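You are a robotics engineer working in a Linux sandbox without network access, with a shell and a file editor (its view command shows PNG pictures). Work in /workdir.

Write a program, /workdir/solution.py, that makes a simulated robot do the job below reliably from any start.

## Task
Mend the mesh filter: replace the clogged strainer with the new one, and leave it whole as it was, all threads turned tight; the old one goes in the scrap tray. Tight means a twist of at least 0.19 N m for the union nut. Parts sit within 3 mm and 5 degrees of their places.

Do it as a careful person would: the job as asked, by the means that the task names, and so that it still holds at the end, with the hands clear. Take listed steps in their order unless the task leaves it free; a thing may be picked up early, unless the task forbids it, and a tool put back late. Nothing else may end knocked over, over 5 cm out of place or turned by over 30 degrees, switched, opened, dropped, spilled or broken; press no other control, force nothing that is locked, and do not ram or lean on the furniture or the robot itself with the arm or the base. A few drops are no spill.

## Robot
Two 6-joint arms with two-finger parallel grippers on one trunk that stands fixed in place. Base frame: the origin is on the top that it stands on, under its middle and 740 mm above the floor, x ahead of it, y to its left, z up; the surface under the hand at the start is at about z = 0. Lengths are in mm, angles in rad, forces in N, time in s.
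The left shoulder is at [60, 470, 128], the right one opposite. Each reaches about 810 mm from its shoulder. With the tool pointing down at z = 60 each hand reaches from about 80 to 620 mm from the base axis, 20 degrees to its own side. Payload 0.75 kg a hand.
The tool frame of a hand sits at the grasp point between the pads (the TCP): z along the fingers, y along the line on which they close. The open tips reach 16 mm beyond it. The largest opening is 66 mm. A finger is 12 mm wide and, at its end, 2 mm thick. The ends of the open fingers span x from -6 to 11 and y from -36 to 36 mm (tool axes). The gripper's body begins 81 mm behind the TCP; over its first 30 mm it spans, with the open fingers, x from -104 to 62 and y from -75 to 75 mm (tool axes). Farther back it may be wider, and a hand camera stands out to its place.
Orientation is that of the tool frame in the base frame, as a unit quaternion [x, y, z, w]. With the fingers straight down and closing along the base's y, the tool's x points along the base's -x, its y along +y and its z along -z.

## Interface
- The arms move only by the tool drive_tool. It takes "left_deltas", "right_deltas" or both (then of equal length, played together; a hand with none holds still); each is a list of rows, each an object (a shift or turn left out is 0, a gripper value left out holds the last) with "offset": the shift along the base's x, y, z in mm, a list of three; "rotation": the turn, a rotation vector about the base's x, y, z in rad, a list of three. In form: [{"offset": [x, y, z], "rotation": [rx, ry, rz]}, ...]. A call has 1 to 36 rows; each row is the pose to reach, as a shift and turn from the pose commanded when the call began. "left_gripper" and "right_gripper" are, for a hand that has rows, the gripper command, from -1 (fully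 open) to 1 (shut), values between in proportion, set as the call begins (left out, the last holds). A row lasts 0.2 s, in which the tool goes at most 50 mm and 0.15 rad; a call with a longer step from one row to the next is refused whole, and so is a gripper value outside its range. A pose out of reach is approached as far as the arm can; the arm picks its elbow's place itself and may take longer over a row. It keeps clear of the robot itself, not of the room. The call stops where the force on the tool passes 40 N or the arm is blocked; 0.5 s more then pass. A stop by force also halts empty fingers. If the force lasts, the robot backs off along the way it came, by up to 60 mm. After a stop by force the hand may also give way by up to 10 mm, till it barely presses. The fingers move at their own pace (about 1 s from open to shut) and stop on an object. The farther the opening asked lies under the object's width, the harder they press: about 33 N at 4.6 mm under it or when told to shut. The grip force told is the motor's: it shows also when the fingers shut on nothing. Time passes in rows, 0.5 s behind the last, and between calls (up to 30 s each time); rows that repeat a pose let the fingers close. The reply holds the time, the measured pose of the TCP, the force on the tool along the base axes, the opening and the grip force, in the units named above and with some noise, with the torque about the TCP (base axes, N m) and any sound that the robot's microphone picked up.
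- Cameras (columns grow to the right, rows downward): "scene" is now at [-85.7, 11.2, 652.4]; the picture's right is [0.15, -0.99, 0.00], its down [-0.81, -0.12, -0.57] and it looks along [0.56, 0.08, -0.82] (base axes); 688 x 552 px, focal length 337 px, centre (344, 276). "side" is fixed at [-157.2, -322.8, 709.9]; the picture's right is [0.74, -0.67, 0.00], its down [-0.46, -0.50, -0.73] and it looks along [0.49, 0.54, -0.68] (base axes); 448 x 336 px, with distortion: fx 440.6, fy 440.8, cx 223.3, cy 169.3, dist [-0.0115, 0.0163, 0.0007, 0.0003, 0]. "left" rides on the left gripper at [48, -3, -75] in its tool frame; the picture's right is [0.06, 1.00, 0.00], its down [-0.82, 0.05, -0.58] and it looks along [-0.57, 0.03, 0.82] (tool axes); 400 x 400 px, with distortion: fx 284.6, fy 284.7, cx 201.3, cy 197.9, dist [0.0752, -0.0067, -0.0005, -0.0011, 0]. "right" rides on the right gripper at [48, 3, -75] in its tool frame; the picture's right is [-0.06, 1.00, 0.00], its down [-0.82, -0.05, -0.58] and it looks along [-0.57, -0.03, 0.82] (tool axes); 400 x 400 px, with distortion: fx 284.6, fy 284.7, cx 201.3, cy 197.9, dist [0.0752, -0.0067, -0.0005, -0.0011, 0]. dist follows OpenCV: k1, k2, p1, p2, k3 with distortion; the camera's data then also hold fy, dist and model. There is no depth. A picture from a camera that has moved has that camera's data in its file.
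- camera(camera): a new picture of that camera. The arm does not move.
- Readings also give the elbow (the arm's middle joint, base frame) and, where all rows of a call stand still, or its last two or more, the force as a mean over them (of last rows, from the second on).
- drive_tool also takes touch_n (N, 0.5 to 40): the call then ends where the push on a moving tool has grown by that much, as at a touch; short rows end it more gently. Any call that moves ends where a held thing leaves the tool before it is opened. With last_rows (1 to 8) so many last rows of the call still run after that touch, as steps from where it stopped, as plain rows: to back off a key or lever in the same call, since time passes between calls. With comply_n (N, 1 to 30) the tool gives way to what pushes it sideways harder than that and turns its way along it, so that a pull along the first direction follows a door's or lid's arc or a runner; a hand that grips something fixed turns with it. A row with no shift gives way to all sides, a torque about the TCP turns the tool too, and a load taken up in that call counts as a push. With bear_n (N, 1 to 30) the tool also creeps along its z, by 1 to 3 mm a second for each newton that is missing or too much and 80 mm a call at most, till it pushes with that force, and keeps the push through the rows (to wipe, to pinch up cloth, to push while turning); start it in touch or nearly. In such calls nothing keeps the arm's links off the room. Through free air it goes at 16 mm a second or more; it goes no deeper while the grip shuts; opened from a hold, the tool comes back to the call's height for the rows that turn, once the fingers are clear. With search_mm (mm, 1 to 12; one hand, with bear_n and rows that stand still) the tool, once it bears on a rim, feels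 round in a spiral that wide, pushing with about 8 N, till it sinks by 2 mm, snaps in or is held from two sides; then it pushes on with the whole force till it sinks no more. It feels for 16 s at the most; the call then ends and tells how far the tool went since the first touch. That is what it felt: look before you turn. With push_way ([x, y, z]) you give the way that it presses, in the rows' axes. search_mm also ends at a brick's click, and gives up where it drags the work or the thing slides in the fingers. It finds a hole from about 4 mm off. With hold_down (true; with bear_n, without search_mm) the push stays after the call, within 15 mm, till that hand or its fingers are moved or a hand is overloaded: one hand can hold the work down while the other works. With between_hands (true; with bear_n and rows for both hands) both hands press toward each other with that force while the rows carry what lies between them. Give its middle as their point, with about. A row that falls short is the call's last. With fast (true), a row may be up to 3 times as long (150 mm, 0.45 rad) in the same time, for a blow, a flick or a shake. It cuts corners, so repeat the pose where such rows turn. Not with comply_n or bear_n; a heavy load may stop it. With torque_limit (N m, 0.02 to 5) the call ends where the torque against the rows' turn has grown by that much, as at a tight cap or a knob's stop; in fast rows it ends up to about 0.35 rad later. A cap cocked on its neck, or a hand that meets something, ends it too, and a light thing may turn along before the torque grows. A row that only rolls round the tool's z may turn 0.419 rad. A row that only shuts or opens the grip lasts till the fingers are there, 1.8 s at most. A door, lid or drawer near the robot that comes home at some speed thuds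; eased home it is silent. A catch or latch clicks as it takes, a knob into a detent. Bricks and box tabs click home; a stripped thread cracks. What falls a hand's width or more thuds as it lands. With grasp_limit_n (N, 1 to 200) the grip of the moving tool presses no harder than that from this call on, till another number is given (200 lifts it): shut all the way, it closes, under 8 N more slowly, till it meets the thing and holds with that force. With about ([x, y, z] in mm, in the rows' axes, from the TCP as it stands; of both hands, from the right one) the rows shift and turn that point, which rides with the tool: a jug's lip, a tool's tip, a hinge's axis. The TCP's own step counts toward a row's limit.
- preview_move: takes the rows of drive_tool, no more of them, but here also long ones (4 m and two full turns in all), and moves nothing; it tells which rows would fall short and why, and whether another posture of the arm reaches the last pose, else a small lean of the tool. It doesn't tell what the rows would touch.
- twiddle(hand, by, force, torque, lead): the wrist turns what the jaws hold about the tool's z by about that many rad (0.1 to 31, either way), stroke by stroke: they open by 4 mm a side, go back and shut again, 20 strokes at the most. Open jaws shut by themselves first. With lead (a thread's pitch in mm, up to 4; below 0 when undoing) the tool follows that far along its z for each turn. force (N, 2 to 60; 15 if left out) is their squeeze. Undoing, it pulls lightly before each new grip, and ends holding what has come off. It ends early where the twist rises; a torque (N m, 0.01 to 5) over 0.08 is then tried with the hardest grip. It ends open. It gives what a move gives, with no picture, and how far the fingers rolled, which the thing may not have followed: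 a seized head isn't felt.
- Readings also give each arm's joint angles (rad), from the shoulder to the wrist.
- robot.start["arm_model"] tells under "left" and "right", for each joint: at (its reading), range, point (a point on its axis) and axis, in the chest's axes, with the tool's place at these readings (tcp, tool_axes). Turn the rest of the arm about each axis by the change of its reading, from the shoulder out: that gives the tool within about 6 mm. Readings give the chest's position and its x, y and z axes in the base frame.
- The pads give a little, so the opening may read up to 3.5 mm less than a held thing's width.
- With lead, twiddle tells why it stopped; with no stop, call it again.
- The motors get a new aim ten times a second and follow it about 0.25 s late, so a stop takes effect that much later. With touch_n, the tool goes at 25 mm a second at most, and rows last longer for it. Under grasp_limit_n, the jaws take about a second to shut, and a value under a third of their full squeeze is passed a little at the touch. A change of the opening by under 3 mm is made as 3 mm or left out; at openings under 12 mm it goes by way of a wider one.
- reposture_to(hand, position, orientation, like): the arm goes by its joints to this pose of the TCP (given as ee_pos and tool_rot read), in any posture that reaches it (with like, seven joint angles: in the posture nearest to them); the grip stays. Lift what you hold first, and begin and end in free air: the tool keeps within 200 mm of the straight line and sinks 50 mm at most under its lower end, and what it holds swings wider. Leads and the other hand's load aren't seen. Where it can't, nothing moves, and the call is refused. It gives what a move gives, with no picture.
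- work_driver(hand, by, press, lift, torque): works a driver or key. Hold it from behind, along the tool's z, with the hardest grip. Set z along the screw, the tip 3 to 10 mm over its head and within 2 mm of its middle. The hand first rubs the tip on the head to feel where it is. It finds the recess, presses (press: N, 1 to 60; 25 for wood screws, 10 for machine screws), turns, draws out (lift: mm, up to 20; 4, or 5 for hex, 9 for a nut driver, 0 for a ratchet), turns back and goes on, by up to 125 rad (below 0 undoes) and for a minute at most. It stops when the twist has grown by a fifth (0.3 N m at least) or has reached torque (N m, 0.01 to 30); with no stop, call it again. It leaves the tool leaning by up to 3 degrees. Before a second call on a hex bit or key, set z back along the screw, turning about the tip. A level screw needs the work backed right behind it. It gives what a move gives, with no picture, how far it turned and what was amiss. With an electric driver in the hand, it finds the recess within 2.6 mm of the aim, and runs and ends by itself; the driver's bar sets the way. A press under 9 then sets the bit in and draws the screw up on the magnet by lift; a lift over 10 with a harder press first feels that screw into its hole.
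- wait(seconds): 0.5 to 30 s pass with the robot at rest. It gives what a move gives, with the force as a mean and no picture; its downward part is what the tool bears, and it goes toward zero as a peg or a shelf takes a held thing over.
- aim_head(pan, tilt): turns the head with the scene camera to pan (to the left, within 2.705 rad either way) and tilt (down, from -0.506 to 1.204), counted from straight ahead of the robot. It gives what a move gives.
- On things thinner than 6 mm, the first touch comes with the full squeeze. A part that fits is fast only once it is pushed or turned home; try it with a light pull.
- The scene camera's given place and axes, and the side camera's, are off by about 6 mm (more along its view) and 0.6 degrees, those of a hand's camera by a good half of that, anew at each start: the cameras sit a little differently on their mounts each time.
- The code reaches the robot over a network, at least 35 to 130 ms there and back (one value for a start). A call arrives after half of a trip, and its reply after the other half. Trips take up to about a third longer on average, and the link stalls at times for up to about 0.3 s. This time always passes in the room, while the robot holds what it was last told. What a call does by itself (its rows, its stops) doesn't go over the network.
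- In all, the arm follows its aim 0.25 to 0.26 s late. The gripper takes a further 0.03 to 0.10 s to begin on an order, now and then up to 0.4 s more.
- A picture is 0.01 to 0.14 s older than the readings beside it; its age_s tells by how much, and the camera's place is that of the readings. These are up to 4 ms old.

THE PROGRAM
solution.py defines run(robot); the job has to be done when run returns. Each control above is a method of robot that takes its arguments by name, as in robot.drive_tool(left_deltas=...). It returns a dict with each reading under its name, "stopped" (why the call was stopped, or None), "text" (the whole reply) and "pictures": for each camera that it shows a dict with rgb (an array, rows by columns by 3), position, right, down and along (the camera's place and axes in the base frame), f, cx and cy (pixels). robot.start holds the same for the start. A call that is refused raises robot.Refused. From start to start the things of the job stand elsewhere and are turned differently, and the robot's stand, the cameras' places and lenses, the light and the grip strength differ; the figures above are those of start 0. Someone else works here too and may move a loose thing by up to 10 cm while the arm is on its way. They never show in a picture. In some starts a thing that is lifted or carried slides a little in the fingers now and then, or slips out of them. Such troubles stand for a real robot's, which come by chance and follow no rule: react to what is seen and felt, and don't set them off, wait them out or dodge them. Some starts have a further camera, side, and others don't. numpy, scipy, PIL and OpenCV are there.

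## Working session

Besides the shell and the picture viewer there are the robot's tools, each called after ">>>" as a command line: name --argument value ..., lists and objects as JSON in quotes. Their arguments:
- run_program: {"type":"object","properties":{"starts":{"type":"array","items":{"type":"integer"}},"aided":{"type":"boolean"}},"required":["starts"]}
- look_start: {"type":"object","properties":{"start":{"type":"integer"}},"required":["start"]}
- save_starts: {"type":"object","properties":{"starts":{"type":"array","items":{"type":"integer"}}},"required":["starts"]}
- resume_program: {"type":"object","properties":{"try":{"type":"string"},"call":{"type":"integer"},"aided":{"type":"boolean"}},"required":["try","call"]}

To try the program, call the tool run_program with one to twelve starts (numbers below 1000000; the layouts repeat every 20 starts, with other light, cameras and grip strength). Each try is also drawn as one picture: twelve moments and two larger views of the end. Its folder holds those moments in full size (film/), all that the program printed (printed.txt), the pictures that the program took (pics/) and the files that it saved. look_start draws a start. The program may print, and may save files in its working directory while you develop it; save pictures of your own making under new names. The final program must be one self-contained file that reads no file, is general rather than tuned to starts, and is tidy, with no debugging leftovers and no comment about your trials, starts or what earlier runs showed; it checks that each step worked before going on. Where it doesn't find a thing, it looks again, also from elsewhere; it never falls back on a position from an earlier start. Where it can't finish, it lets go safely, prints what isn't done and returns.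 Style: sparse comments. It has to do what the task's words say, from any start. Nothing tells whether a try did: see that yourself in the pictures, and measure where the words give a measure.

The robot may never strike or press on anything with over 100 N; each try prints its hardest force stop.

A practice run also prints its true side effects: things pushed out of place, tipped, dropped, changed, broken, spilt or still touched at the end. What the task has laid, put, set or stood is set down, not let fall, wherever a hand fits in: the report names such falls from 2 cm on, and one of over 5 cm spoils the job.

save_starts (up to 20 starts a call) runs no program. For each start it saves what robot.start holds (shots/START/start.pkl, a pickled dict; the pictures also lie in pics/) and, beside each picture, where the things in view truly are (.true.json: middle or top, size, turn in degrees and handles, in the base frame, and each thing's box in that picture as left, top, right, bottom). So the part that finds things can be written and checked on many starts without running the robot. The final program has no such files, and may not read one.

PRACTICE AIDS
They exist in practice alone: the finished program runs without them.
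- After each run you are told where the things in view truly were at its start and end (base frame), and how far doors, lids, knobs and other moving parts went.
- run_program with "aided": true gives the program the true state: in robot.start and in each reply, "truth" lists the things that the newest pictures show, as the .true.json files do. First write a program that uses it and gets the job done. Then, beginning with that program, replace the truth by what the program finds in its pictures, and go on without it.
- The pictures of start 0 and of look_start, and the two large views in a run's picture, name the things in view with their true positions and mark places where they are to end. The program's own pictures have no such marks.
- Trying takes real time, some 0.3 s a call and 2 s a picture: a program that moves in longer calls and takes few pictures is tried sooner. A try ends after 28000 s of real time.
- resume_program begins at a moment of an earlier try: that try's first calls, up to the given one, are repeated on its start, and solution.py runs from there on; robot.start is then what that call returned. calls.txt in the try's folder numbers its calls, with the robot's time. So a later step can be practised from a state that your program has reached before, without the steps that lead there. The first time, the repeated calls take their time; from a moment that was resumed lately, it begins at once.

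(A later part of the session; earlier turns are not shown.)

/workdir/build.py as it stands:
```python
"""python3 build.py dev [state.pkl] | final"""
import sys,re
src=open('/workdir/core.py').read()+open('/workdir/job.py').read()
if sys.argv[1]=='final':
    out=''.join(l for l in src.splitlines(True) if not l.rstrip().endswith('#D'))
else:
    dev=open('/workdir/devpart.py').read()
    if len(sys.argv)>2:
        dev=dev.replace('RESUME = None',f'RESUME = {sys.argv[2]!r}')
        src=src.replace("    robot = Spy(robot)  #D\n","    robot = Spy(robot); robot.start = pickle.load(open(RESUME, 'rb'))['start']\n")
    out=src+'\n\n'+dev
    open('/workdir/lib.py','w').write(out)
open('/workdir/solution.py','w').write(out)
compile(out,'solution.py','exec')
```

View /workdir/runs/020_start10/film.png

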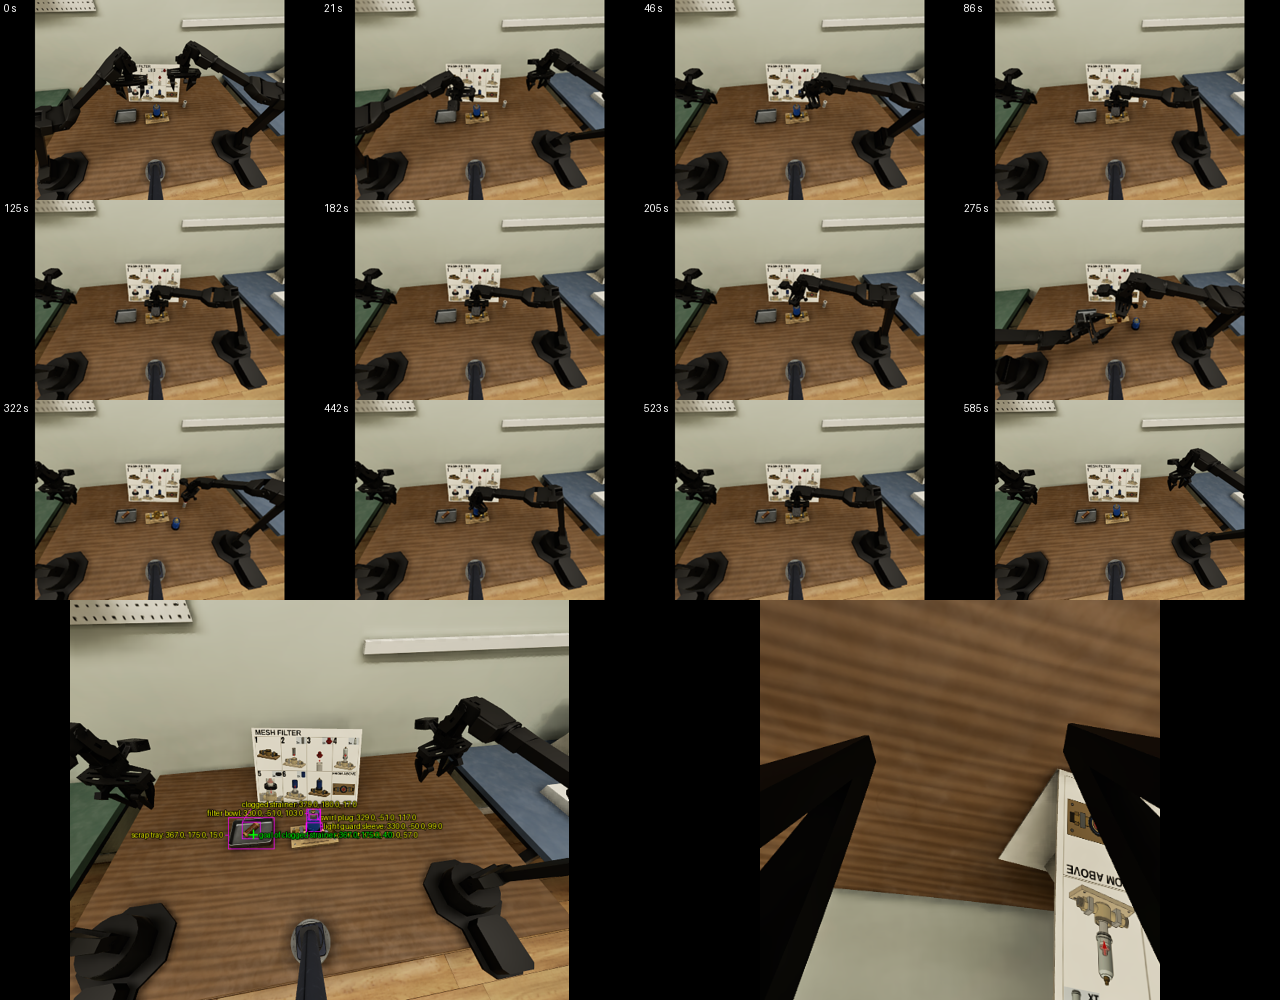

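```bash
cd /workdir && wc -l core.py job.py devpart.py build.py && cat core.py
```

```text
  558 core.py
  469 job.py
   44 devpart.py
   14 build.py
 1085 total
import cv2
import numpy as np
from scipy.ndimage import map_coordinates
from scipy.spatial.transform import Rotation

UP = np.array([0., 0., 1.])
EYE = np.eye(3)
TCP = np.zeros(3)
TIP = np.array([3.8, 0, 15.5])  # middle of the fingers' ends, in tool axes


class Trouble(Exception):
    pass


def rot(v):
    return Rotation.from_rotvec(v).as_matrix()


def rotvec(R):
    return Rotation.from_matrix(R).as_rotvec()


def frame(*columns):
    u, _, v = np.linalg.svd(np.array(columns, float).T)
    return u @ v


def norm(v):
    return np.linalg.norm(v, axis=-1)


def unit(v):
    return v / (norm(v)[..., None] + 1e-12)


def at(p, z):
    return np.array([p[0], p[1], z], float)


def grid(centre, reach, step):
    steps = np.arange(-reach, reach + .1, step)
    points = np.stack(np.meshgrid(steps, steps, [0]), -1).reshape(-1, 3)
    return at(centre, 0) + points[norm(points) <= reach]


def spread(*sigmas):
    return np.diag(np.square(np.hstack(sigmas).astype(float)))


# Outlines are arrays of rows (point, tangent, outward direction) in the thing's own frame.

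def segment(a, b, out, step=3.):
    a, b = np.array(a, float), np.array(b, float)
    n = max(2, int(norm(b - a) / step))
    points = a + (np.arange(n)[:, None] + .5) / n * (b - a)
    return np.stack(np.broadcast_arrays(points, unit(b - a), np.array(out, float)), 1)


def circle(centre, radius, n=36):
    a = np.arange(n) * 2 * np.pi / n
    out = np.stack([np.cos(a), np.sin(a), 0 * a], 1)
    return np.stack([np.array(centre) + radius * out, np.cross(UP, out), out], 1)


def rectangle(a, b, z, step=3.):
    c = np.array([(-a, -b, z), (a, -b, z), (a, b, z), (-a, b, z)])
    outs = [(0, -1, 0), (1, 0, 0), (0, 1, 0), (-1, 0, 0)]
    return np.vstack([segment(c[i], c[(i + 1) % 4], outs[i], step) for i in range(4)])


def crosses(eye, points, cylinders, far=1.):
    """Which sight lines meet one of the upright cylinders (foot, top, radius) before `far` times the point."""
    d = points - eye
    d[:, 2] += 1e-9
    hit = np.zeros(len(points), bool)
    for foot, top, radius in cylinders:
        s = np.clip((np.array([[foot], [top]]) - eye[2]) / d[:, 2], 0, far)
        nearest = np.clip(-d[:, :2] @ eye[:2] / norm(d[:, :2]) ** 2, s.min(0), s.max(0))
        hit |= (s[0] != s[1]) & (norm(eye[:2] + nearest[:, None] * d[:, :2]) < radius)
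    return hit


def silhouette(cylinders, covers=()):
    def outline(eye):
        parts = []
        for foot, top, radius in cylinders:
            parts += [circle((0, 0, z), radius) for z in (foot, top)]
            if norm(eye[:2]) > radius + 1:
                half = np.arccos(radius / norm(eye[:2]))
                for a in np.arctan2(eye[1], eye[0]) + np.array([-half, half]):
                    out = np.array([np.cos(a), np.sin(a), 0])
                    parts.append(segment(radius * out + foot * UP, radius * out + top * UP, out))
        rows = np.vstack(parts)
        beside = rows[:, 0] + .3 * rows[:, 2]
        return rows[~crosses(eye, beside, cylinders, 9.) & ~crosses(eye, beside, covers)]
    return outline


def plate_outline(eye):
    screws = [circle((x, y, 10.5), 3.6, 8) for x in (-33, 33) for y in (-73, 73)]
    rows = np.vstack([rectangle(45, 85, 10)] + screws)
    hidden = crosses(eye, rows[:, 0], [(10, 74, 31), (60, 160, 25)])
    for y in range(-66, 67, 11):
        hidden |= crosses(eye - (0, y, 0), rows[:, 0] - (0, y, 0), [(11, 50, 21)])
    return rows[~hidden]


def finger_corners(width, side):
    """Outer edge, the two corners of the tip, inner edge: the finger as its camera sees it, in tool axes."""
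    near = np.array([9.13, side * (width / 2 + .25), 15.5])
    far = np.array([-1.5, side * (width / 2 + .37), 15.78])
    return np.array([near + (3.7, side * 21.9, -30), near, far, far + (-5.1, 0, -30)])


def finger_outline(width):
    parts = []
    for side in (-1, 1):
        c = finger_corners(width, side)
        parts += [segment(c[0], c[1], (1, 0, 0), 2), segment(c[1], c[2], UP, 1)[1:-1], segment(c[2], c[3], (-1, 0, 0), 2)]
    return lambda eye: np.vstack(parts)


def sample(image, uv):
    return map_coordinates(image, [uv[..., 1], uv[..., 0]], order=1, mode='nearest')


def table_colour(picture):
    some = picture['rgb'][::4, ::4].reshape(-1, 3) + 1.
    wood = (some[:, 0] > 45) & (some[:, 0] > 1.25 * some[:, 2]) & (some[:, 0] < 1.8 * some[:, 1])
    return np.median(some[wood] if wood.sum() > 200 else some, 0)


class View:
    """A picture with its camera; colours are taken relative to the table's."""

    def __init__(self, picture, table):
        self.R = frame(picture['right'], picture['down'], picture['along'])
        self.t = np.array(picture['position'], float)
        self.focal = np.array([picture['f'], picture.get('fy', picture['f'])], float)
        self.centre = np.array([picture['cx'], picture['cy']], float)
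        self.dist = np.array(picture.get('dist', np.zeros(5)), float)
        self.rgb = cv2.GaussianBlur((picture['rgb'] / table).astype(np.float32), (0, 0), .7)
        r, g, b = self.rgb.transpose(2, 0, 1)
        self.light = (g + b) / 2
        self.pale = b - r
        self.red = r - g
        self.blue = b - 3 * r
        self.grey = b > 1.35 * r + .05
        self.wood = ~self.grey & (g > .7 * r) & (r > .2)
        self.masked = np.pad(np.zeros(np.subtract(g.shape, 8), np.uint8), 4, constant_values=1)

    def pixels(self, points):
        """Pixels of points given in the camera's axes."""
        xy = points[..., :2] / np.maximum(points[..., 2:], 1)
        x, y = np.moveaxis(np.clip(xy, -3, 3), -1, 0)
        k1, k2, p1, p2, k3 = self.dist
        r2 = np.minimum(x * x + y * y, 2)
        gain = 1 + r2 * (k1 + r2 * (k2 + r2 * k3))
        xy = np.stack([x * gain + 2 * p1 * x * y + p2 * (r2 + 2 * x * x),
                       y * gain + 2 * p2 * x * y + p1 * (r2 + 2 * y * y)], -1)
        return xy * self.focal + self.centre

    def project(self, points):
        return self.pixels((points - self.t) @ self.R)

    def on_level(self, uv, z):
        """Where the sight lines of pixels meet the height z."""
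        xy = (np.asarray(uv, float).reshape(-1, 1, 2) - self.centre) / self.focal
        xy = cv2.undistortPoints(xy, EYE, self.dist).reshape(np.shape(uv))
        d = np.concatenate([xy, np.ones_like(xy[..., :1])], -1) @ self.R.T
        return self.t + d * (z - self.t[2]) / np.minimum(d[..., 2:], -1e-3)

    def seen(self, uv):
        return sample(self.masked, uv) == 0

    def cover(self, mask, points):
        """The share of the points, along their last axis but one, that show the mask."""
        u, v = np.moveaxis(np.rint(self.project(points)).astype(int), -1, 0)
        mask = mask & (self.masked == 0)
        return mask[np.clip(v, 0, mask.shape[0] - 1), np.clip(u, 0, mask.shape[1] - 1)].mean(-1)

    def find(self, mask, shape, places):
        """At which place an upright cylinder of the mask's colour best stands free on the table, and how well."""
        foot, top, radius, margin = shape
        ring = circle((0, 0, 0), 1, 12)[:, 0]
        height = ((foot + top) / 2 + np.sign(ring[:, 0].round(2)) * (top - foot) / 2)[:, None] * UP
        ahead = unit((places - self.t) * (1, 1, 0))[:, None]
        out = ring[:, :1] * ahead + ring[:, 1:2] * np.cross(UP, ahead)
        middle = places[:, None] + height
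        score = (self.cover(mask, np.hstack([middle + .8 * radius * out, middle - .4 * radius * ahead]))
                 - 2 * self.cover(~self.wood, middle + (radius + margin) * out))
        best = places[score.argmax()]
        good = (score > score.max() - .08) & (norm(places - best) < radius)
        return places[good].mean(0), score.max()

    def relative(self, p, R=EYE):
        return self.R.T @ (p - self.t), self.R.T @ R

    def trace(self, rows, pose):
        p, R = pose
        points = rows[:, 0] @ R.T + p
        uv, along, out = (self.pixels(points + d @ R.T) for d in (0 * UP, .1 * rows[:, 1], .1 * rows[:, 2]))
        normal = unit(along - uv)[:, ::-1] * (1, -1)
        return uv, normal * np.sign(((out - uv) * normal).sum(1))[:, None]

    def rough_match(self, image, uv, normal, reach, turns, scales, step):
        """The shift, turn and scale in the picture that lay an outline best on falling edges."""
        soft = cv2.GaussianBlur(image, (0, 0), 1.3)
        gx, gy = (np.pad(cv2.Sobel(soft, -1, *k) / 8 * (self.masked == 0), 1) for k in ((1, 0), (0, 1)))
        shifts = np.arange(-reach, reach + 1, 2)
        middle = uv.mean(0)
        best, found = -np.inf, uv
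        for turn in turns:
            for scale in scales:
                moved = middle + scale * (uv - middle) @ rot(turn * UP)[:2, :2]
                u, v = np.rint(moved + 1).astype(int).T[:, :, None, None]
                u, v = np.clip(u + shifts, 0, gx.shape[1] - 1), np.clip(v + shifts[:, None], 0, gx.shape[0] - 1)
                fall = -(gx[v, u] * normal[:, :1, None] + gy[v, u] * normal[:, 1:, None])
                score = np.clip(fall, -.15 * step, .6 * step).sum(0)
                i, j = np.unravel_index(score.argmax(), score.shape)
                if score[i, j] > best:
                    best, found = score[i, j], moved + (shifts[j], shifts[i])
        return found

    def edges(self, image, uv, normal, reach, step):
        """The offset along each normal of the steepest fall, and whether there is one."""
        s = np.arange(-reach - 1, reach + 1.01, .25)
        profile = sample(image, uv[:, None] + s[:, None] * normal[:, None])
        fall, s = profile[:, :-8] - profile[:, 8:], s[4:-4]
        k = fall.argmax(1)
        weight = np.clip(fall - .6 * fall.max(1, keepdims=True), 0, None) * (abs(s - s[k, None]) < 1.6)
        offset = weight @ s / (weight.sum(1) + 1e-9)
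        return offset, (fall.max(1) > step / 2) & (k > 0) & (k < len(s) - 1)

    def fit(self, image, outline, place, start, cov, step, reach=0, turns=(0,), scales=(1,)):
        """Refine the parameters of `place` (a pose in camera axes) till the outline lies on edges of the image.

        Returns them, their covariance, the number of points on an edge and their share of those in view."""
        x = start = np.array(start, float)
        prior = np.linalg.inv(cov)
        deltas = np.diag(np.sqrt(np.diag(cov)) * 1e-3)

        def visible():
            p, R = place(x)
            rows = outline(-p @ R)
            return (rows, *self.trace(rows, (p, R)))

        def solve(x, rows, goal, normal, scale):
            def misfit(x):
                p, R = place(x)
                return ((self.pixels(rows[:, 0] @ R.T + p) - goal) * normal).sum(1)
            r = misfit(x)
            J = np.stack([(misfit(x + d) - r) / d.sum() for d in deltas], 1)
            for _ in range(4):
                weight = 4 / (1 + (r / scale) ** 2)
                info = J.T @ (J * weight[:, None]) + prior
                change = -np.linalg.solve(info, J.T @ (weight * r) + prior @ (x - start))
                x, r = x + change, r + J @ change
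            return x, info, r

        rows, uv, normal = visible()
        if reach and len(rows) > 8:
            goal = self.rough_match(image, uv, normal, reach, turns, scales, step)
            for _ in range(2):
                x = solve(x, rows, goal, normal, 50)[0]
        for reach in (5, 4, 3, 2, 2):
            rows, uv, normal = visible()
            offset, good = self.edges(image, uv, normal, reach, step)
            seen = self.seen(uv)
            good &= seen
            if good.sum() < 8:
                return start, cov, 0, 0.
            goal = uv + offset[:, None] * normal
            x, info, r = solve(x, rows[good], goal[good], normal[good], reach / 4)
        hits = int((abs(r) < .9).sum())
        return x, np.linalg.inv(info), hits, hits / seen.sum()


class Arm:
    """One arm. Its moves bring `point`, given in tool axes, to a place, with the fingers leaned outward by `tilt`
    and turned by `roll`."""

    PLAY = np.array([.002, .012, .0055, .0035, .005, .0035])
    STIFFNESS = np.array([43, 265, 227, 10, 37, 10]) * 1e3

    def __init__(self, rig, name):
        self.rig, self.name = rig, name
        model = rig.state['arm_model'][name]
        chest, axes = np.array(rig.state['chest position']), frame(*rig.state['chest axes'])
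        self.used = np.flatnonzero(norm(np.array(model['axis'], float)) > .5)
        self.zero = np.array(model['at'])[self.used]
        self.limits = np.array(model['range'])[self.used].T
        self.pivots = np.array(model['point'])[self.used] @ axes.T + chest
        self.axes = unit(np.array(model['axis'])[self.used] @ axes.T)
        self.end = axes @ model['tcp'] + chest, axes @ frame(*model['tool_axes'])
        self.shoulder = self.pivots[1]
        self.roll_sign = np.sign(self.axes[5] @ self.end[1][:, 2])
        view = View(rig.state['pictures'][name], rig.tables[name])
        p, R = self.chain(self.joints())
        self.mount = (view.t - p) @ R, R.T @ view.R
        # errors of the joint readings, the camera's mount (turn, shift) and the arm's foot (shift, lean)
        self.error = np.zeros(17)
        self.cov = spread([.03, .01, .015, .05, .03, .07], [.006] * 3, [5] * 3, [12, 12, 2], [.003] * 2)
        self.command = self.plan = self.joints()
        self.sag = np.zeros(6)
        self.point, self.tilt, self.roll = TIP, 0., 0.

    def reading(self, key):
        return np.array(self.rig.state[f'{self.name}_{key}'], float)

    def chain(self, q, jacobian=False):
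        p, R, pivots, axes = np.zeros(3), EYE, [], []
        for pivot, axis, turn in zip(self.pivots, self.axes, rot(self.axes * (q - self.zero)[:, None])):
            pivots.append(R @ pivot + p)
            axes.append(R @ axis)
            p, R = p + R @ (pivot - turn @ pivot), R @ turn
        p, R = R @ self.end[0] + p, R @ self.end[1]
        return (p, R, np.hstack([np.cross(axes, p - pivots), axes]).T) if jacobian else (p, R)

    def inverse(self, p, R, q):
        weight = np.array([1, 1, 1, 200, 200, 200.])
        for _ in range(40):
            p1, R1, J = self.chain(q, True)
            miss = np.hstack([p - p1, rotvec(R @ R1.T)]) * weight
            if norm(miss) < .02:
                break
            J = J * weight[:, None]
            change = np.linalg.solve(J.T @ J + 9 * np.eye(6), J.T @ miss)
            q = q + change / max(1, abs(change).max() / .3)
        return q, norm(miss)

    def joints(self):
        q = self.reading('joint angles')[self.used]
        p, _, J = self.chain(q, True)
        return q + J[:3].T @ np.linalg.solve(J[:3] @ J[:3].T + 5e3 * EYE, self.reading('ee_pos') - p)

    def true_pose(self, q, error):
        p, R = self.chain(q + error[:6])
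        lean = rot([*error[15:17], 0])
        return lean @ (p - self.shoulder) + self.shoulder + error[12:15], lean @ R

    def pose(self, q=None):
        p, R = self.true_pose(self.joints() if q is None else q, self.error)
        return p + R @ self.point, R

    def place(self):
        return self.pose()[0]

    def heading(self, p):
        return np.arctan2(*(p - self.shoulder - self.error[12:15])[1::-1])

    def attitude(self, p, tilt, roll):
        return rot(self.heading(p) * UP) @ rot([0, -tilt, 0]) @ np.diag([-1., 1, -1]) @ rot(roll * UP)

    def angles(self, q):
        p, R = self.pose(q)
        z = rot(-self.heading(p) * UP) @ R[:, 2]
        tilt, roll = np.arctan2(z[0], -z[2]), self.roll_sign * q[5]
        return tilt, roll + rotvec(self.attitude(p, tilt, roll).T @ R)[2]

    def solve(self, p, tilt, roll, seed=None, bend=.4):
        """Joint readings for a pose, or None where the elbow would be bent by less than `bend`."""
        R = self.attitude(p, tilt, roll)
        if seed is None:
            seed = np.array([self.heading(p) * self.axes[0, 2], .2, 1.3, 0, 1.6 - 1.5 * tilt, self.roll_sign * roll])
        lean = rot([*self.error[15:17], 0])
        tcp = (p - R @ self.point - self.shoulder - self.error[12:15]) @ lean + self.shoulder
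        q, miss = self.inverse(tcp, lean.T @ R, seed + self.error[:6])
        q = q - self.error[:6]
        inside = (q > self.limits[0] + .03).all() and (q < self.limits[1] - .03).all()
        return q if miss < 1 and inside and q[2] > bend else None

    def lean(self, places, least=0.):
        """Choose the smallest tilt with which all the places are in easy reach."""
        for tilt in np.arange(least, 1.1, .05):
            if all(self.solve(p, tilt, self.roll, bend=.7) is not None for p in places):
                self.tilt = tilt
                return
        raise Trouble(f'the {self.name} arm cannot reach {np.round(places)}')

    def drive(self, commands=(), **options):
        """Play joint commands as rows; with none the hand holds still."""
        p0, R0 = self.chain(self.command)
        commands = list(commands) or [self.command]
        rows = []
        for q in commands:
            p, R = self.chain(q)
            rows.append({'offset': (p - p0).tolist(), 'rotation': rotvec(R @ R0.T).tolist()})
        state = self.rig.call('drive_tool', **{f'{self.name}_deltas': rows}, **options)
        self.command = commands[-1]
        if state['stopped'] or 'out of reach' in state['text']:
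            self.plan = self.joints()
            self.command = self.plan + self.sag
        return state['stopped']

    def move(self, p, step=3., load=0., **options):
        """A straight move from the pose last aimed at, pushing down with `load`; joints are led by their friction."""
        begin = np.hstack([self.pose(self.plan)[0], self.angles(self.plan)])
        way = np.hstack([p, self.tilt, self.roll]) - begin
        n = int(max(norm(way[:3]) / step, (abs(way[3:]).sum() + norm(way[:2]) / 300) / .12)) + 1
        commands, q = [], self.plan
        for share in np.arange(1, n + 1) / n:
            pose, last = begin + share * way, q
            q = self.solve(pose[:3], *pose[3:], last)
            if q is None:
                raise Trouble(f'the {self.name} arm cannot reach {np.round(p)}')
            lead = np.clip((q - last) / (.1 * abs(q - last).max() + 1e-4), -1, 1) * self.PLAY
            _, R, J = self.chain(q, True)
            commands.append(q + self.sag + lead - load * (J[2] + np.cross(R @ self.point, UP) @ J[3:]) / self.STIFFNESS)
        jump = commands[0] - self.command
        commands = [self.command + jump / 2] * bool(abs(jump).max() > .012) + commands
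        self.plan = q
        for i in range(0, len(commands), 36):
            stopped = self.drive(commands[i:i + 36], **options)
            if stopped:
                return stopped
        LOG.append((self.name, q, self.joints(), self.command, lead, load, self.width()))  #D

    def go(self, p, step=25.):
        """Move through free air, and learn the joints' sag from what is left."""
        stopped = self.move(p, step)
        if stopped:
            raise Trouble(f'the {self.name} arm was stopped: {stopped}')
        self.sag = np.clip(self.sag + .5 * (self.plan - self.joints()), -.05, .05)

    def travel(self, p, height, step=25.):
        """Go up to the height, across and down."""
        here = self.pose(self.plan)[0]
        if norm((p - here)[:2]) > 10:
            if here[2] < height - 5:
                self.go(at(here, height), step)
            if p[2] < height - 5:
                self.go(at(p, height), step)
        self.go(p, step)

    def settle(self):
        """Shake the friction out with a dying swing, in free air."""
        for _ in range(3):
            centre = self.plan + self.sag
            self.drive([centre + self.PLAY * size * (-1) ** i for i, size in enumerate(np.linspace(2.3, 0, 10))])
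            miss = self.plan - self.joints()
            self.sag = np.clip(self.sag + .8 * miss, -.05, .05)
            if abs(miss).max() < .004:
                break

    def rehearse(self, p, hover, within=.6, bias=0.):
        """Come straight down to `hover` mm over p till that ends where it should. Returns what to add to the aim."""
        side = rot(self.heading(p) * UP)[:, 1]
        for gain in (.8, .6, .5, .4):
            self.move(p + bias + (hover + 10) * UP + 1.5 * side, 10)
            self.move(p + bias + hover * UP)
            miss = p + hover * UP - self.place()
            log('      rehearse', miss)  #D
            if norm(miss * (1, 1, .4)) < within:
                break
            bias = bias + gain * np.clip(miss, -5, 5)
        return bias

    def press(self, p, force):
        """Push straight down over p from the height at hand; returns the height reached."""
        z = self.place()[2]
        above = self.solve(at(p, z + 1), self.tilt, self.roll, self.plan)
        self.plan = self.plan if above is None else above
        self.move(at(p, z - 1), 1.5, force)
        show(self, f'press {force}')  #D
        return self.place()[2]

    def swing(self, p):
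        """Go by the joints, as is needed where the wrist passes its straight position."""
        q = self.solve(p, self.tilt, self.roll)
        if q is None:
            raise Trouble(f'the {self.name} arm cannot reach {np.round(p)}')
        self.plan, self.command = q, q + self.sag
        position, R = self.chain(self.command)
        like = np.zeros(len(self.reading('joint angles')))
        like[self.used] = self.command
        self.rig.call('reposture_to', hand=self.name, position=position.tolist(),
                      orientation=Rotation.from_matrix(R).as_quat().tolist(), like=like.tolist())

    def open(self, width=66.):
        self.drive(**{f'{self.name}_gripper': 1 - width / 33})

    def shut(self, force=60):
        self.drive(**{f'{self.name}_gripper': 1.}, grasp_limit_n=force)
        return self.width()

    def width(self):
        return float(self.reading('width'))

    def upright(self):
        """The tool's axes in which a thing stands upright at the present tilt, as columns."""
        return self.attitude(self.shoulder + (500, 0, 0), self.tilt, self.roll).T

    def camera_pose(self, q, error):
        p, R = self.true_pose(q, error)
        return p + R @ (self.mount[0] + error[9:12]), R @ rot(error[6:9]) @ self.mount[1]

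    def in_camera(self, error):
        """The tool's pose in the camera's axes."""
        R = (rot(error[6:9]) @ self.mount[1]).T
        return -R @ (self.mount[0] + error[9:12]), R

    def look(self, plate=None, fingers=False):
        """A picture from the hand. The fingers and the filter's plate in it correct the arm's model."""
        view = self.rig.view(self.name)
        R = view.R @ self.mount[1].T
        q = self.inverse(view.t - R @ self.mount[0], R, self.joints())[0]
        if fingers:
            dark = -np.minimum(view.rgb.mean(2), 1.2)
            x, cov, hits, share = view.fit(dark, finger_outline(self.width()), self.in_camera, self.error, self.cov,
                                           .3, 30, scales=np.arange(.88, 1.17, .02))
            log('   fingers', hits, share)  #D
            if share > .6:
                self.error, self.cov = x, cov
        p, R = self.in_camera(self.error)
        for side in (-1, 1):
            c = view.pixels(finger_corners(self.width(), side) @ R.T + p)
            c[[0, 3]] += 12 * (c[[0, 3]] - c[[1, 2]])
            cv2.fillPoly(view.masked, [np.rint(c).astype(np.int32)], 1)
        view.masked = cv2.dilate(view.masked, np.ones((7, 7), np.uint8))
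        view.t, view.R = self.camera_pose(q, self.error)
        view.calibrated = plate is not None and self.calibrate(view, q, plate)
        return view

    def calibrate(self, view, q, plate):
        def camera(x):
            t, R = self.camera_pose(q, x[:17])
            return t + x[17:20], rot(x[20:]) @ R

        def place(x):
            t, R = camera(x)
            return (plate[0] - t) @ R, R.T @ plate[1]

        cov = spread(np.zeros(17), [.3] * 3, [.001] * 3)
        cov[:17, :17] = self.cov
        x, cov, hits, share = view.fit(view.light, plate_outline, place, np.pad(self.error, (0, 6)), cov, .16,
                                       *((60, np.arange(-.18, .19, .03), (.95, 1, 1.05)) if self.cov[0, 0] > 8e-4 else (16,)))
        log('   plate', hits, share, self.true_pose(q, x[:17])[0] - self.true_pose(q, self.error)[0])  #D
        if hits < 45 or share < .6:
            return False
        self.error, self.cov = x[:17], cov[:17, :17] + spread([.0004] * 6, np.zeros(6), [.15] * 3, [0, 0])
        view.t, view.R = camera(x)
        return True


class Rig:
    def __init__(self, robot):
        self.robot, self.state = robot, robot.start
        self.tables = {name: table_colour(picture) for name, picture in self.state['pictures'].items()}
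        self.left, self.right = Arm(self, 'left'), Arm(self, 'right')

    def call(self, name, **arguments):
        self.state = getattr(self.robot, name)(**arguments)
        return self.state

    def view(self, camera):
        return View(self.robot.camera(camera=camera)['pictures'][camera], self.tables[camera])
```

```bash
cd /workdir && cat job.py
```

```text
# Heights over the table when the filter is whole, and sizes of its parts.
SEAT, RIM, STRAINER_TOP, PLUG_FLANGE, COLLAR = 50., 58., 112., 115., 143.5
LENGTH, SPIGOT = 62., 8.
ON_NIPPLE = 77.  # height of the TCP when the palm rests on the bowl's nipple
STRAINER = [(0, 7, 13), (7, 55, 12.4), (55, 62, 13)]
SLEEVE = [(18, 84, 23)]
NUT = [(0, 18, 29)]
PLUG = [(8, 11, 13.7), (11, 25, 6.4)]
TIGHT = .33
STROKE = 2.
OVER_FILTER, OVER_PARTS = 185., 145.
PALM = np.array([3.8, 0, 5.])


class Job:
    def __init__(self, robot):
        self.rig = Rig(robot)
        self.arms = [self.rig.left, self.rig.right]
        self.head = self.rig.state['head pan, tilt']
        self.taken = {}

    def steps(self):
        return [('find the parts', self.survey),
                ('undo the union nut', self.unscrew),
                ('set the bowl aside', self.park_bowl),
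                ('take out the clogged strainer', self.pull_strainer),
                ('lay the clogged strainer in the tray', self.scrap_strainer),
                ('fit the new strainer and the plug', self.fit_strainer),
                ('put the bowl back', self.return_bowl),
                ('tighten the union nut', self.screw)]

    # Looking

    def overviews(self):
        """Pictures of the whole table, each from elsewhere."""
        yield self.rig.view('scene')
        for arm in self.arms:
            self.stand_by(arm)
        for pan, tilt in ((0, 0), (.4, 0), (-.4, 0), (0, -.3)):
            self.rig.call('aim_head', pan=self.head[0] + pan, tilt=self.head[1] + tilt)
            view = self.rig.view('scene')
            self.rig.call('aim_head', pan=self.head[0], tilt=self.head[1])
            yield view
        if 'side' in self.rig.tables:
            yield self.rig.view('side')

    def search(self, name, finder):
        for view in self.overviews():
            found = finder(view)
            if found is not None:
                log('search', name, found)  #D
                return found
        raise Trouble(f'the {name} is not to be seen')

    def off_plate(self, places):
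        """How far places lie from the filter's plate."""
        return norm(np.maximum(abs((places - self.filter) @ self.plate[1])[..., :2] - (45, 85), 0))

    def table(self, step, clear=10):
        places = grid(self.filter, 480, step)
        keep = (self.off_plate(places) > clear) & (norm(places) > 75) & (places[:, 0] > -20)
        for arm in self.arms:
            keep &= norm((places - arm.shoulder)[:, :2]) > 130
        return places[keep]

    def find_plate(self, view):
        _, _, stats, centres = cv2.connectedComponentsWithStats((view.blue > .1).astype(np.uint8))
        best, found = 30, None
        for k in 1 + np.argsort(-stats[1:, 4])[:8]:
            p = view.on_level(centres[k], 85)[:2]
            for yaw in np.arange(12) * np.pi / 12 if stats[k, 4] > 40 and norm(p) < 700 else ():
                x, _, hits, share = view.fit(view.light, plate_outline, lambda x: view.relative(at(x, 0), rot(x[2] * UP)),
                                             [*p, yaw], spread(15, 15, .3), .16, 6, (-.1, 0, .1))
                if hits * share > best and share > .55 and norm(x[:2] - p) < 20:
                    best, found = hits * share, (at(x, 0), rot(x[2] * UP))
        return found

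    def find_tray(self, view):
        p, score = view.find(view.grey, (4, 20, 48, 58), self.table(8, 45))
        for _ in range(4):
            places = grid(p, 100, 4)
            share = view.cover(view.grey, places[:, None] + 15 * UP) * (self.off_plate(places) > 10)
            p = share @ places / (share.sum() + 1e-9)
        return p if score > .72 else None

    def find_strainer(self, view, places=None):
        p, score = view.find(view.grey & (view.blue < 0), (0, LENGTH, 13, 7), self.table(4) if places is None else places)
        log('   strainer', p, score)  #D
        return p if score > .68 else None

    def find_bowl(self, view, places=None):
        p, score = view.find(view.grey, (20, 84, 23, 14), self.table(5, 25) if places is None else places)
        blue = view.cover(view.blue > 0, circle(at(p, 84), 21.5)[:, 0])
        log('   bowl', p, score, blue)  #D
        return p if score > .6 and blue > .4 else None

    def free_spot(self, near, room):
        """The nearest bare spot of table with that much room, in easy reach of the arms."""
        def finder(view):
            places = self.table(10, room)
            places = places[(norm(places) > 130) & (places[:, 0] > 90) & (places[:, 0] < self.filter[0] + 20)]
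            for p, distance in self.taken.values():
                places = places[norm(places - p) > distance + room]
            reach = norm((places - self.turner.shoulder)[:, :2])
            places = places[(reach > 290) & (reach < 520)]
            places = places[view.cover(view.wood, places[:, None] + grid(TCP, room, 8)) > .9]
            return places[norm(places - near).argmin()] if len(places) else None
        return self.search('free spot', finder)

    def outline_at(self, view, image, cylinders, p, step, covers=(), sigmas=(4, 4, .01)):
        """Where an upright thing near p stands by its outline, or None."""
        x, _, hits, share = view.fit(image, silhouette(cylinders, covers), view.relative, p, spread(*sigmas), step, 8)
        log('   outline', x, hits, share)  #D
        return x if hits > 20 and share > .6 else None

    def pinpoint(self, arm, name, finder, measure, middle):
        """Find a loose thing, and measure its place with the hand's camera from close by."""
        point, p = arm.point, None
        for _ in range(5):
            p = self.search(name, finder) if p is None else p
            arm.travel(at(p, OVER_PARTS), OVER_PARTS)
            arm.point = np.array([8., 0, 170 - middle])
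            arm.go(at(p, middle))
            arm.point = point
            view = arm.look()
            view.masked |= cv2.dilate((view.red > .45 * view.rgb[..., 0]).astype(np.uint8), np.ones((5, 5), np.uint8))
            aimed, p = p, finder(view, grid(p, 60, 2))
            p = p if p is None else measure(view, p)
            if p is not None and norm(p - aimed) < 20:
                return p
        raise Trouble(f'the {name} could not be made out')

    # Moving

    def stand_by(self, arm):
        here = arm.place()
        arm.travel(np.array([330, np.copysign(400, arm.shoulder[1]), 240]), max(OVER_FILTER, min(here[2], 240)), 35)

    def calibrate(self, arm):
        """Learn the arm's errors from views of the filter's plate."""
        good, target = 0, at(self.filter, 20)
        for lean, roll in [(0, 0), (.35, 0), (0, 2.4), (0, -1.5), (0, 0), (.2, .8), (.3, -.7), (0, 0)]:
            arm.point, arm.roll = np.array([-20, 0, 215.]), roll
            arm.lean([target], .35)
            arm.tilt += lean
            arm.go(target, 35)
            good += arm.look(self.plate, fingers=good < 3).calibrated
            if good >= 5 and not roll:
                break
        arm.point, arm.roll = TIP, 0.
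        if good < 4:
            raise Trouble(f'the {arm.name} hand does not see the filter well')

    def pinch(self, arm, foot, height):
        """Take a thing that stands at `foot` by its knob, which begins at the height given."""
        arm.open(26)
        p = at(foot, height + 5 * np.sin(arm.tilt))
        bias = arm.rehearse(p, 4, 1)
        arm.move(p + bias)
        held = 11 < arm.shut() < 14.5
        show(arm, 'pinch')  #D
        if held:
            p, R = arm.pose()
            arm.tilt = arm.angles(arm.joints())[0]
            arm.point = TIP + (foot - p) @ R * (1, 0, 1)
        else:
            self.let_go(arm)
        return held

    def let_go(self, arm, width=28):
        arm.open(width)
        arm.point = TIP
        arm.go(arm.place() + 30 * UP, 8)

    def feel_in(self, arm, mouth, spacing, rings=2):
        """Lower the held part into a mouth; where it lands on the rim, try again a little aside."""
        bias = 0
        for ring in range(rings + 1):
            for aside in circle(TCP, ring * spacing, max(1, 6 * ring))[:, 0]:
                bias = arm.rehearse(mouth + aside, 3, bias=bias)
                arm.move(mouth + aside + bias - 3 * UP, 2, 2)
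                show(arm, f'feel {aside}')  #D
                if arm.place()[2] < mouth[2] - 2.2:
                    return mouth + aside + bias
        return None

    # The job

    def survey(self):
        for arm in self.arms:
            self.stand_by(arm)
        self.plate = self.search('filter', self.find_plate)
        self.filter = self.plate[0]
        self.taken['tray'] = self.search('tray', self.find_tray), 90
        self.taken['strainer'] = self.search('new strainer', self.find_strainer), 45
        self.arms.sort(key=lambda arm: norm(arm.shoulder - self.taken['strainer'][0]) - norm(arm.shoulder - self.taken['tray'][0]))
        self.fitter, self.helper = self.arms
        farther = norm(self.fitter.shoulder - self.filter) - norm(self.helper.shoulder - self.filter)
        self.turner = self.helper if farther > 40 else self.fitter
        for arm in self.arms:
            if arm is not self.turner:
                self.calibrate(arm)
                self.stand_by(arm)
        self.calibrate(self.turner)

    def over_nut(self, roll):
        arm = self.turner
        arm.point, arm.tilt, arm.roll = TCP, 0., 0.
        arm.open()
        arm.travel(at(self.filter, OVER_FILTER), OVER_FILTER + 15)
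        arm.roll = roll
        arm.go(at(self.filter, 155))
        arm.settle()
        arm.look(self.plate)
        arm.move(at(self.filter, ON_NIPPLE + 14), 10)
        arm.move(at(self.filter, ON_NIPPLE + 5))

    def take_nut(self, roll, force):
        arm = self.turner
        if abs(arm.roll - roll) > .01 or arm.width() < 64:
            arm.open()
            arm.roll = roll
            arm.move(at(self.filter, arm.place()[2] + 1))
        for load in (4, 7, 10):
            if arm.press(self.filter, load) < ON_NIPPLE + .8:
                break
        held = 54 < arm.shut(force) < 60
        show(arm, 'nut')  #D
        return held

    def turn_nut(self, roll, **options):
        """Roll the hand and follow the thread. Returns the angle through which it kept its grip."""
        arm = self.turner
        before = arm.angles(arm.joints())[1]
        rise, arm.roll = (arm.roll - roll) / np.pi, roll
        stopped = arm.move(at(self.filter, arm.place()[2] + rise), load=4, **options)
        if stopped:
            arm.roll = arm.angles(arm.joints())[1]
        show(arm, 'turned')  #D
        return abs(arm.angles(arm.joints())[1] - before) * (arm.width() > 54), stopped

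    def leave_nut(self):
        arm = self.turner
        arm.open()
        arm.move(at(self.filter, OVER_FILTER), 10)
        arm.roll = 0.
        arm.go(at(self.filter, OVER_FILTER))
        arm.point = TIP

    def unscrew(self):
        arm, turned = self.turner, 0
        self.over_nut(STROKE)
        for stroke in range(14):
            if self.take_nut(STROKE, 25 if stroke < 8 else 33):
                turned += self.turn_nut(-STROKE)[0]
            if turned > 20 and arm.width() > 54:
                z = arm.place()[2]
                arm.move(at(self.filter, z + 7))
                free = arm.place()[2] > z + 4 and arm.width() > 54
                show(arm, f'lift {free}')  #D
                arm.move(at(self.filter, z))
                if free:
                    return self.leave_nut()
        raise Trouble('the union nut does not come free')

    def set_down(self, arm, spot):
        arm.travel(at(spot, 20), OVER_PARTS, 15)
        arm.move(at(spot, 2))
        for _ in range(4):
            z = arm.place()[2]
            if arm.press(spot, 4) > z - .6:
                break

    def park_bowl(self):
        arm = self.turner
        self.taken['strainer'] = self.search('new strainer', self.find_strainer), 45
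        spot = self.free_spot(self.filter + 130 * unit(at(arm.shoulder - self.filter, 0)), 55)
        arm.lean([at(p, OVER_PARTS + 110) for p in (self.filter, spot)], .1)
        arm.travel(at(self.filter, 180), OVER_FILTER)
        arm.settle()
        arm.look(self.plate)
        if not any(self.pinch(arm, at(self.filter, SEAT), COLLAR) for _ in range(3)):
            raise Trouble('the bowl could not be gripped')
        arm.move(at(self.filter, SEAT + 15))
        arm.move(at(self.filter, OVER_PARTS), 6)
        held(arm, 'bowl')  #D
        if arm.width() < 6:
            raise Trouble('the bowl slipped')
        self.set_down(arm, spot)
        held(arm, 'bowl')  #D
        self.let_go(arm)
        self.taken['bowl'] = spot, 40
        if arm is not self.fitter:
            self.stand_by(arm)

    def pull_strainer(self):
        arm, helper = self.fitter, self.helper
        spot = self.free_spot(np.array([200, np.copysign(50, arm.shoulder[1]), 0]), 35)
        arm.lean([at(self.filter, OVER_PARTS + 80), at(spot, 300), at(self.taken['strainer'][0], OVER_PARTS + 80)], .2)
        arm.travel(at(self.filter, 165), OVER_FILTER)
        arm.settle()
        arm.look(self.plate)
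        if not any(self.pinch(arm, at(self.filter, SEAT), PLUG_FLANGE + .7) for _ in range(3)):
            raise Trouble('the plug could not be gripped')
        arm.move(at(self.filter, SEAT + 15))
        arm.travel(at(spot, 170), OVER_PARTS, 15)
        held(arm, 'plug', 'clog')  #D
        middle = arm.place() + LENGTH / 2 * UP
        back = -rot(helper.heading(middle) * UP)[:, 0]
        helper.point, helper.tilt = PALM, 0.
        helper.open()
        helper.go(at(helper.shoulder - 290 * back, 230), 35)
        helper.tilt = np.pi / 2
        helper.swing(at(helper.shoulder - 400 * back, middle[2]))
        helper.go(middle + 50 * back)
        helper.settle()
        helper.go(middle, 10)
        if not 22 < helper.shut() < 27:
            raise Trouble('the clogged strainer did not come out')
        arm.point = arm.point + (LENGTH - SPIGOT) * arm.upright()[:, 2]
        plug, gap = arm.place(), arm.place()[2] - helper.place()[2]
        for force in (0, 5, 10, 15, 20, 25):
            if force:
                helper.move(middle, load=force)
            arm.move(plug + 16 * UP, load=-force)
            show(arm, f'pull {force}'), show(helper)  #D
            if arm.place()[2] - helper.place()[2] > gap + 11:
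                break
        else:
            raise Trouble('the plug does not come out of the clogged strainer')
        arm.go(plug + 35 * UP, 10)
        held(arm, 'plug', 'clog')  #D
        helper.go(at(helper.shoulder - 400 * back, middle[2]))
        helper.tilt = 0.
        helper.swing(at(helper.shoulder - 290 * back, 200))

    def scrap_strainer(self):
        arm = self.helper
        for _ in range(4):
            self.stand_by(arm)
            tray = self.search('tray', self.find_tray)
            arm.travel(at(tray, 60), OVER_PARTS)
            view = arm.look()
            floor = view.cover(view.grey, circle(at(tray, 4), 35)[:, 0]) / max(view.cover(view.light > -9, circle(at(tray, 4), 35)[:, 0]), .1)
            log('floor', floor)  #D
            if floor > .55:
                break
        else:
            raise Trouble('the tray does not stay in its place')
        if arm.width() < 20:
            raise Trouble('the clogged strainer slipped')
        arm.move(at(tray, 20), 8)
        arm.press(tray, 4)
        self.let_go(arm, 42)
        self.stand_by(arm)
        self.taken['tray'] = tray, 90

    def fit_strainer(self):
        arm = self.fitter
        p = self.pinpoint(arm, 'new strainer', self.find_strainer,
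                          lambda view, p: self.outline_at(view, view.pale, STRAINER, p, .3), LENGTH / 2)
        arm.go(at(p, LENGTH + 25))
        arm.settle()
        held(arm, 'plug', 'new')  #D
        aim = self.feel_in(arm, at(p, LENGTH), 1.5, 1)
        if aim is None:
            raise Trouble('the plug does not enter the new strainer')
        for force in (7, 12, 18, 23):
            z = arm.press(aim, force)
        if z > LENGTH - SPIGOT + 1.5:
            raise Trouble('the plug does not go home')
        arm.press(aim, 0)
        arm.point = TIP
        here, R = arm.pose()
        arm.point = TIP + (p - here) @ R * (1, 0, 1)
        arm.move(at(p, 15))
        arm.travel(at(self.filter, RIM + 25), OVER_PARTS, 15)
        arm.settle()
        held(arm, 'plug', 'new')  #D
        aim = self.feel_in(arm, at(self.filter, RIM), 1.8)
        if aim is None:
            raise Trouble('the new strainer does not enter its seat')
        for force in (4, 10, 16):
            z = arm.press(aim, force)
        if z > SEAT + 1.5:
            raise Trouble('the new strainer does not go home')
        arm.press(aim, 0)
        self.let_go(arm)
        tr(self.rig, 'plug', 'new', cam=arm.name)  #D
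        if arm is not self.turner:
            self.stand_by(arm)

    def return_bowl(self):
        arm = self.turner
        arm.lean([at(p, OVER_PARTS + 110) for p in (self.filter, self.taken['bowl'][0])], .1)
        p = self.pinpoint(arm, 'bowl', self.find_bowl,
                          lambda view, p: self.outline_at(view, view.blue, SLEEVE, p, .8), 70)
        arm.go(at(p, 130))
        arm.settle()
        if not self.pinch(arm, p, COLLAR - SEAT):
            raise Trouble('the bowl could not be gripped')
        arm.move(at(p, 15))
        arm.travel(at(self.filter, OVER_PARTS), OVER_PARTS, 15)
        held(arm, 'bowl')  #D
        bias = arm.rehearse(at(self.filter, PLUG_FLANGE), 15, 1)
        if arm.move(at(self.filter, RIM + 12) + bias, 4, touch_n=14):
            raise Trouble('the bowl does not pass over the plug')
        aim = self.feel_in(arm, at(self.filter, RIM), 1.5)
        if aim is None:
            raise Trouble('the bowl does not enter its seat')
        for force in (4, 8):
            z = arm.press(aim, force)
        if z > SEAT + 1.5:
            raise Trouble('the bowl does not go home')
        arm.press(aim, 0)
        self.let_go(arm)
        tr(self.rig, 'bowl', 'nut', 'sleeve', cam=arm.name)  #D

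    def twist(self, turn):
        """Roll on by a little and read the torque at rest."""
        arm = self.turner
        command = arm.command + np.eye(6)[5] * turn * arm.roll_sign
        arm.plan = arm.plan + command - arm.command
        arm.roll += turn
        arm.drive([command] * 3)
        log('   twist', arm.reading('wrist_torque')[2], arm.angles(arm.joints())[1], arm.width())  #D
        return arm.reading('wrist_torque')[2]

    def screw(self):
        arm, turned = self.turner, 0
        self.over_nut(-STROKE - .15)
        friction = np.mean([self.twist(.05) for _ in range(3)])
        for _ in range(12):
            if not self.take_nut(-STROKE, 16):
                continue
            angle, stopped = self.turn_nut(STROKE, torque_limit=.25)
            turned += angle
            if stopped and self.take_nut(0., 27):
                last = 0
                for _ in range(14):
                    last, before = self.twist(.05), last
                    if (last + before) / 2 > friction + TIGHT:
                        log('turned', turned)  #D
                        self.leave_nut()
                        view = arm.look(self.plate)
                        p = self.outline_at(view, view.blue, SLEEVE, at(self.filter, 48), .8, sigmas=(1, 1, 3))
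                        tr(self.rig, 'bowl', 'nut', 'sleeve')  #D
                        return
        raise Trouble('the union nut does not come tight')


def run(robot):
    robot = Spy(robot)  #D
    job = Job(robot)
    steps = job.steps()
    job, steps = maybe_resume(job, steps, robot)  #D
    try:
        while steps:
            keep(job, steps[0][0])  #D
            steps[0][1]()
            steps.pop(0)
    except (Trouble, robot.Refused) as trouble:
        print(f'Stopped: {trouble}. Not done:', '; '.join(name for name, _ in steps))
        trace(job)  #D
    for arm in job.arms:
        job.stand_by(arm)
    finish(job)  #D
```

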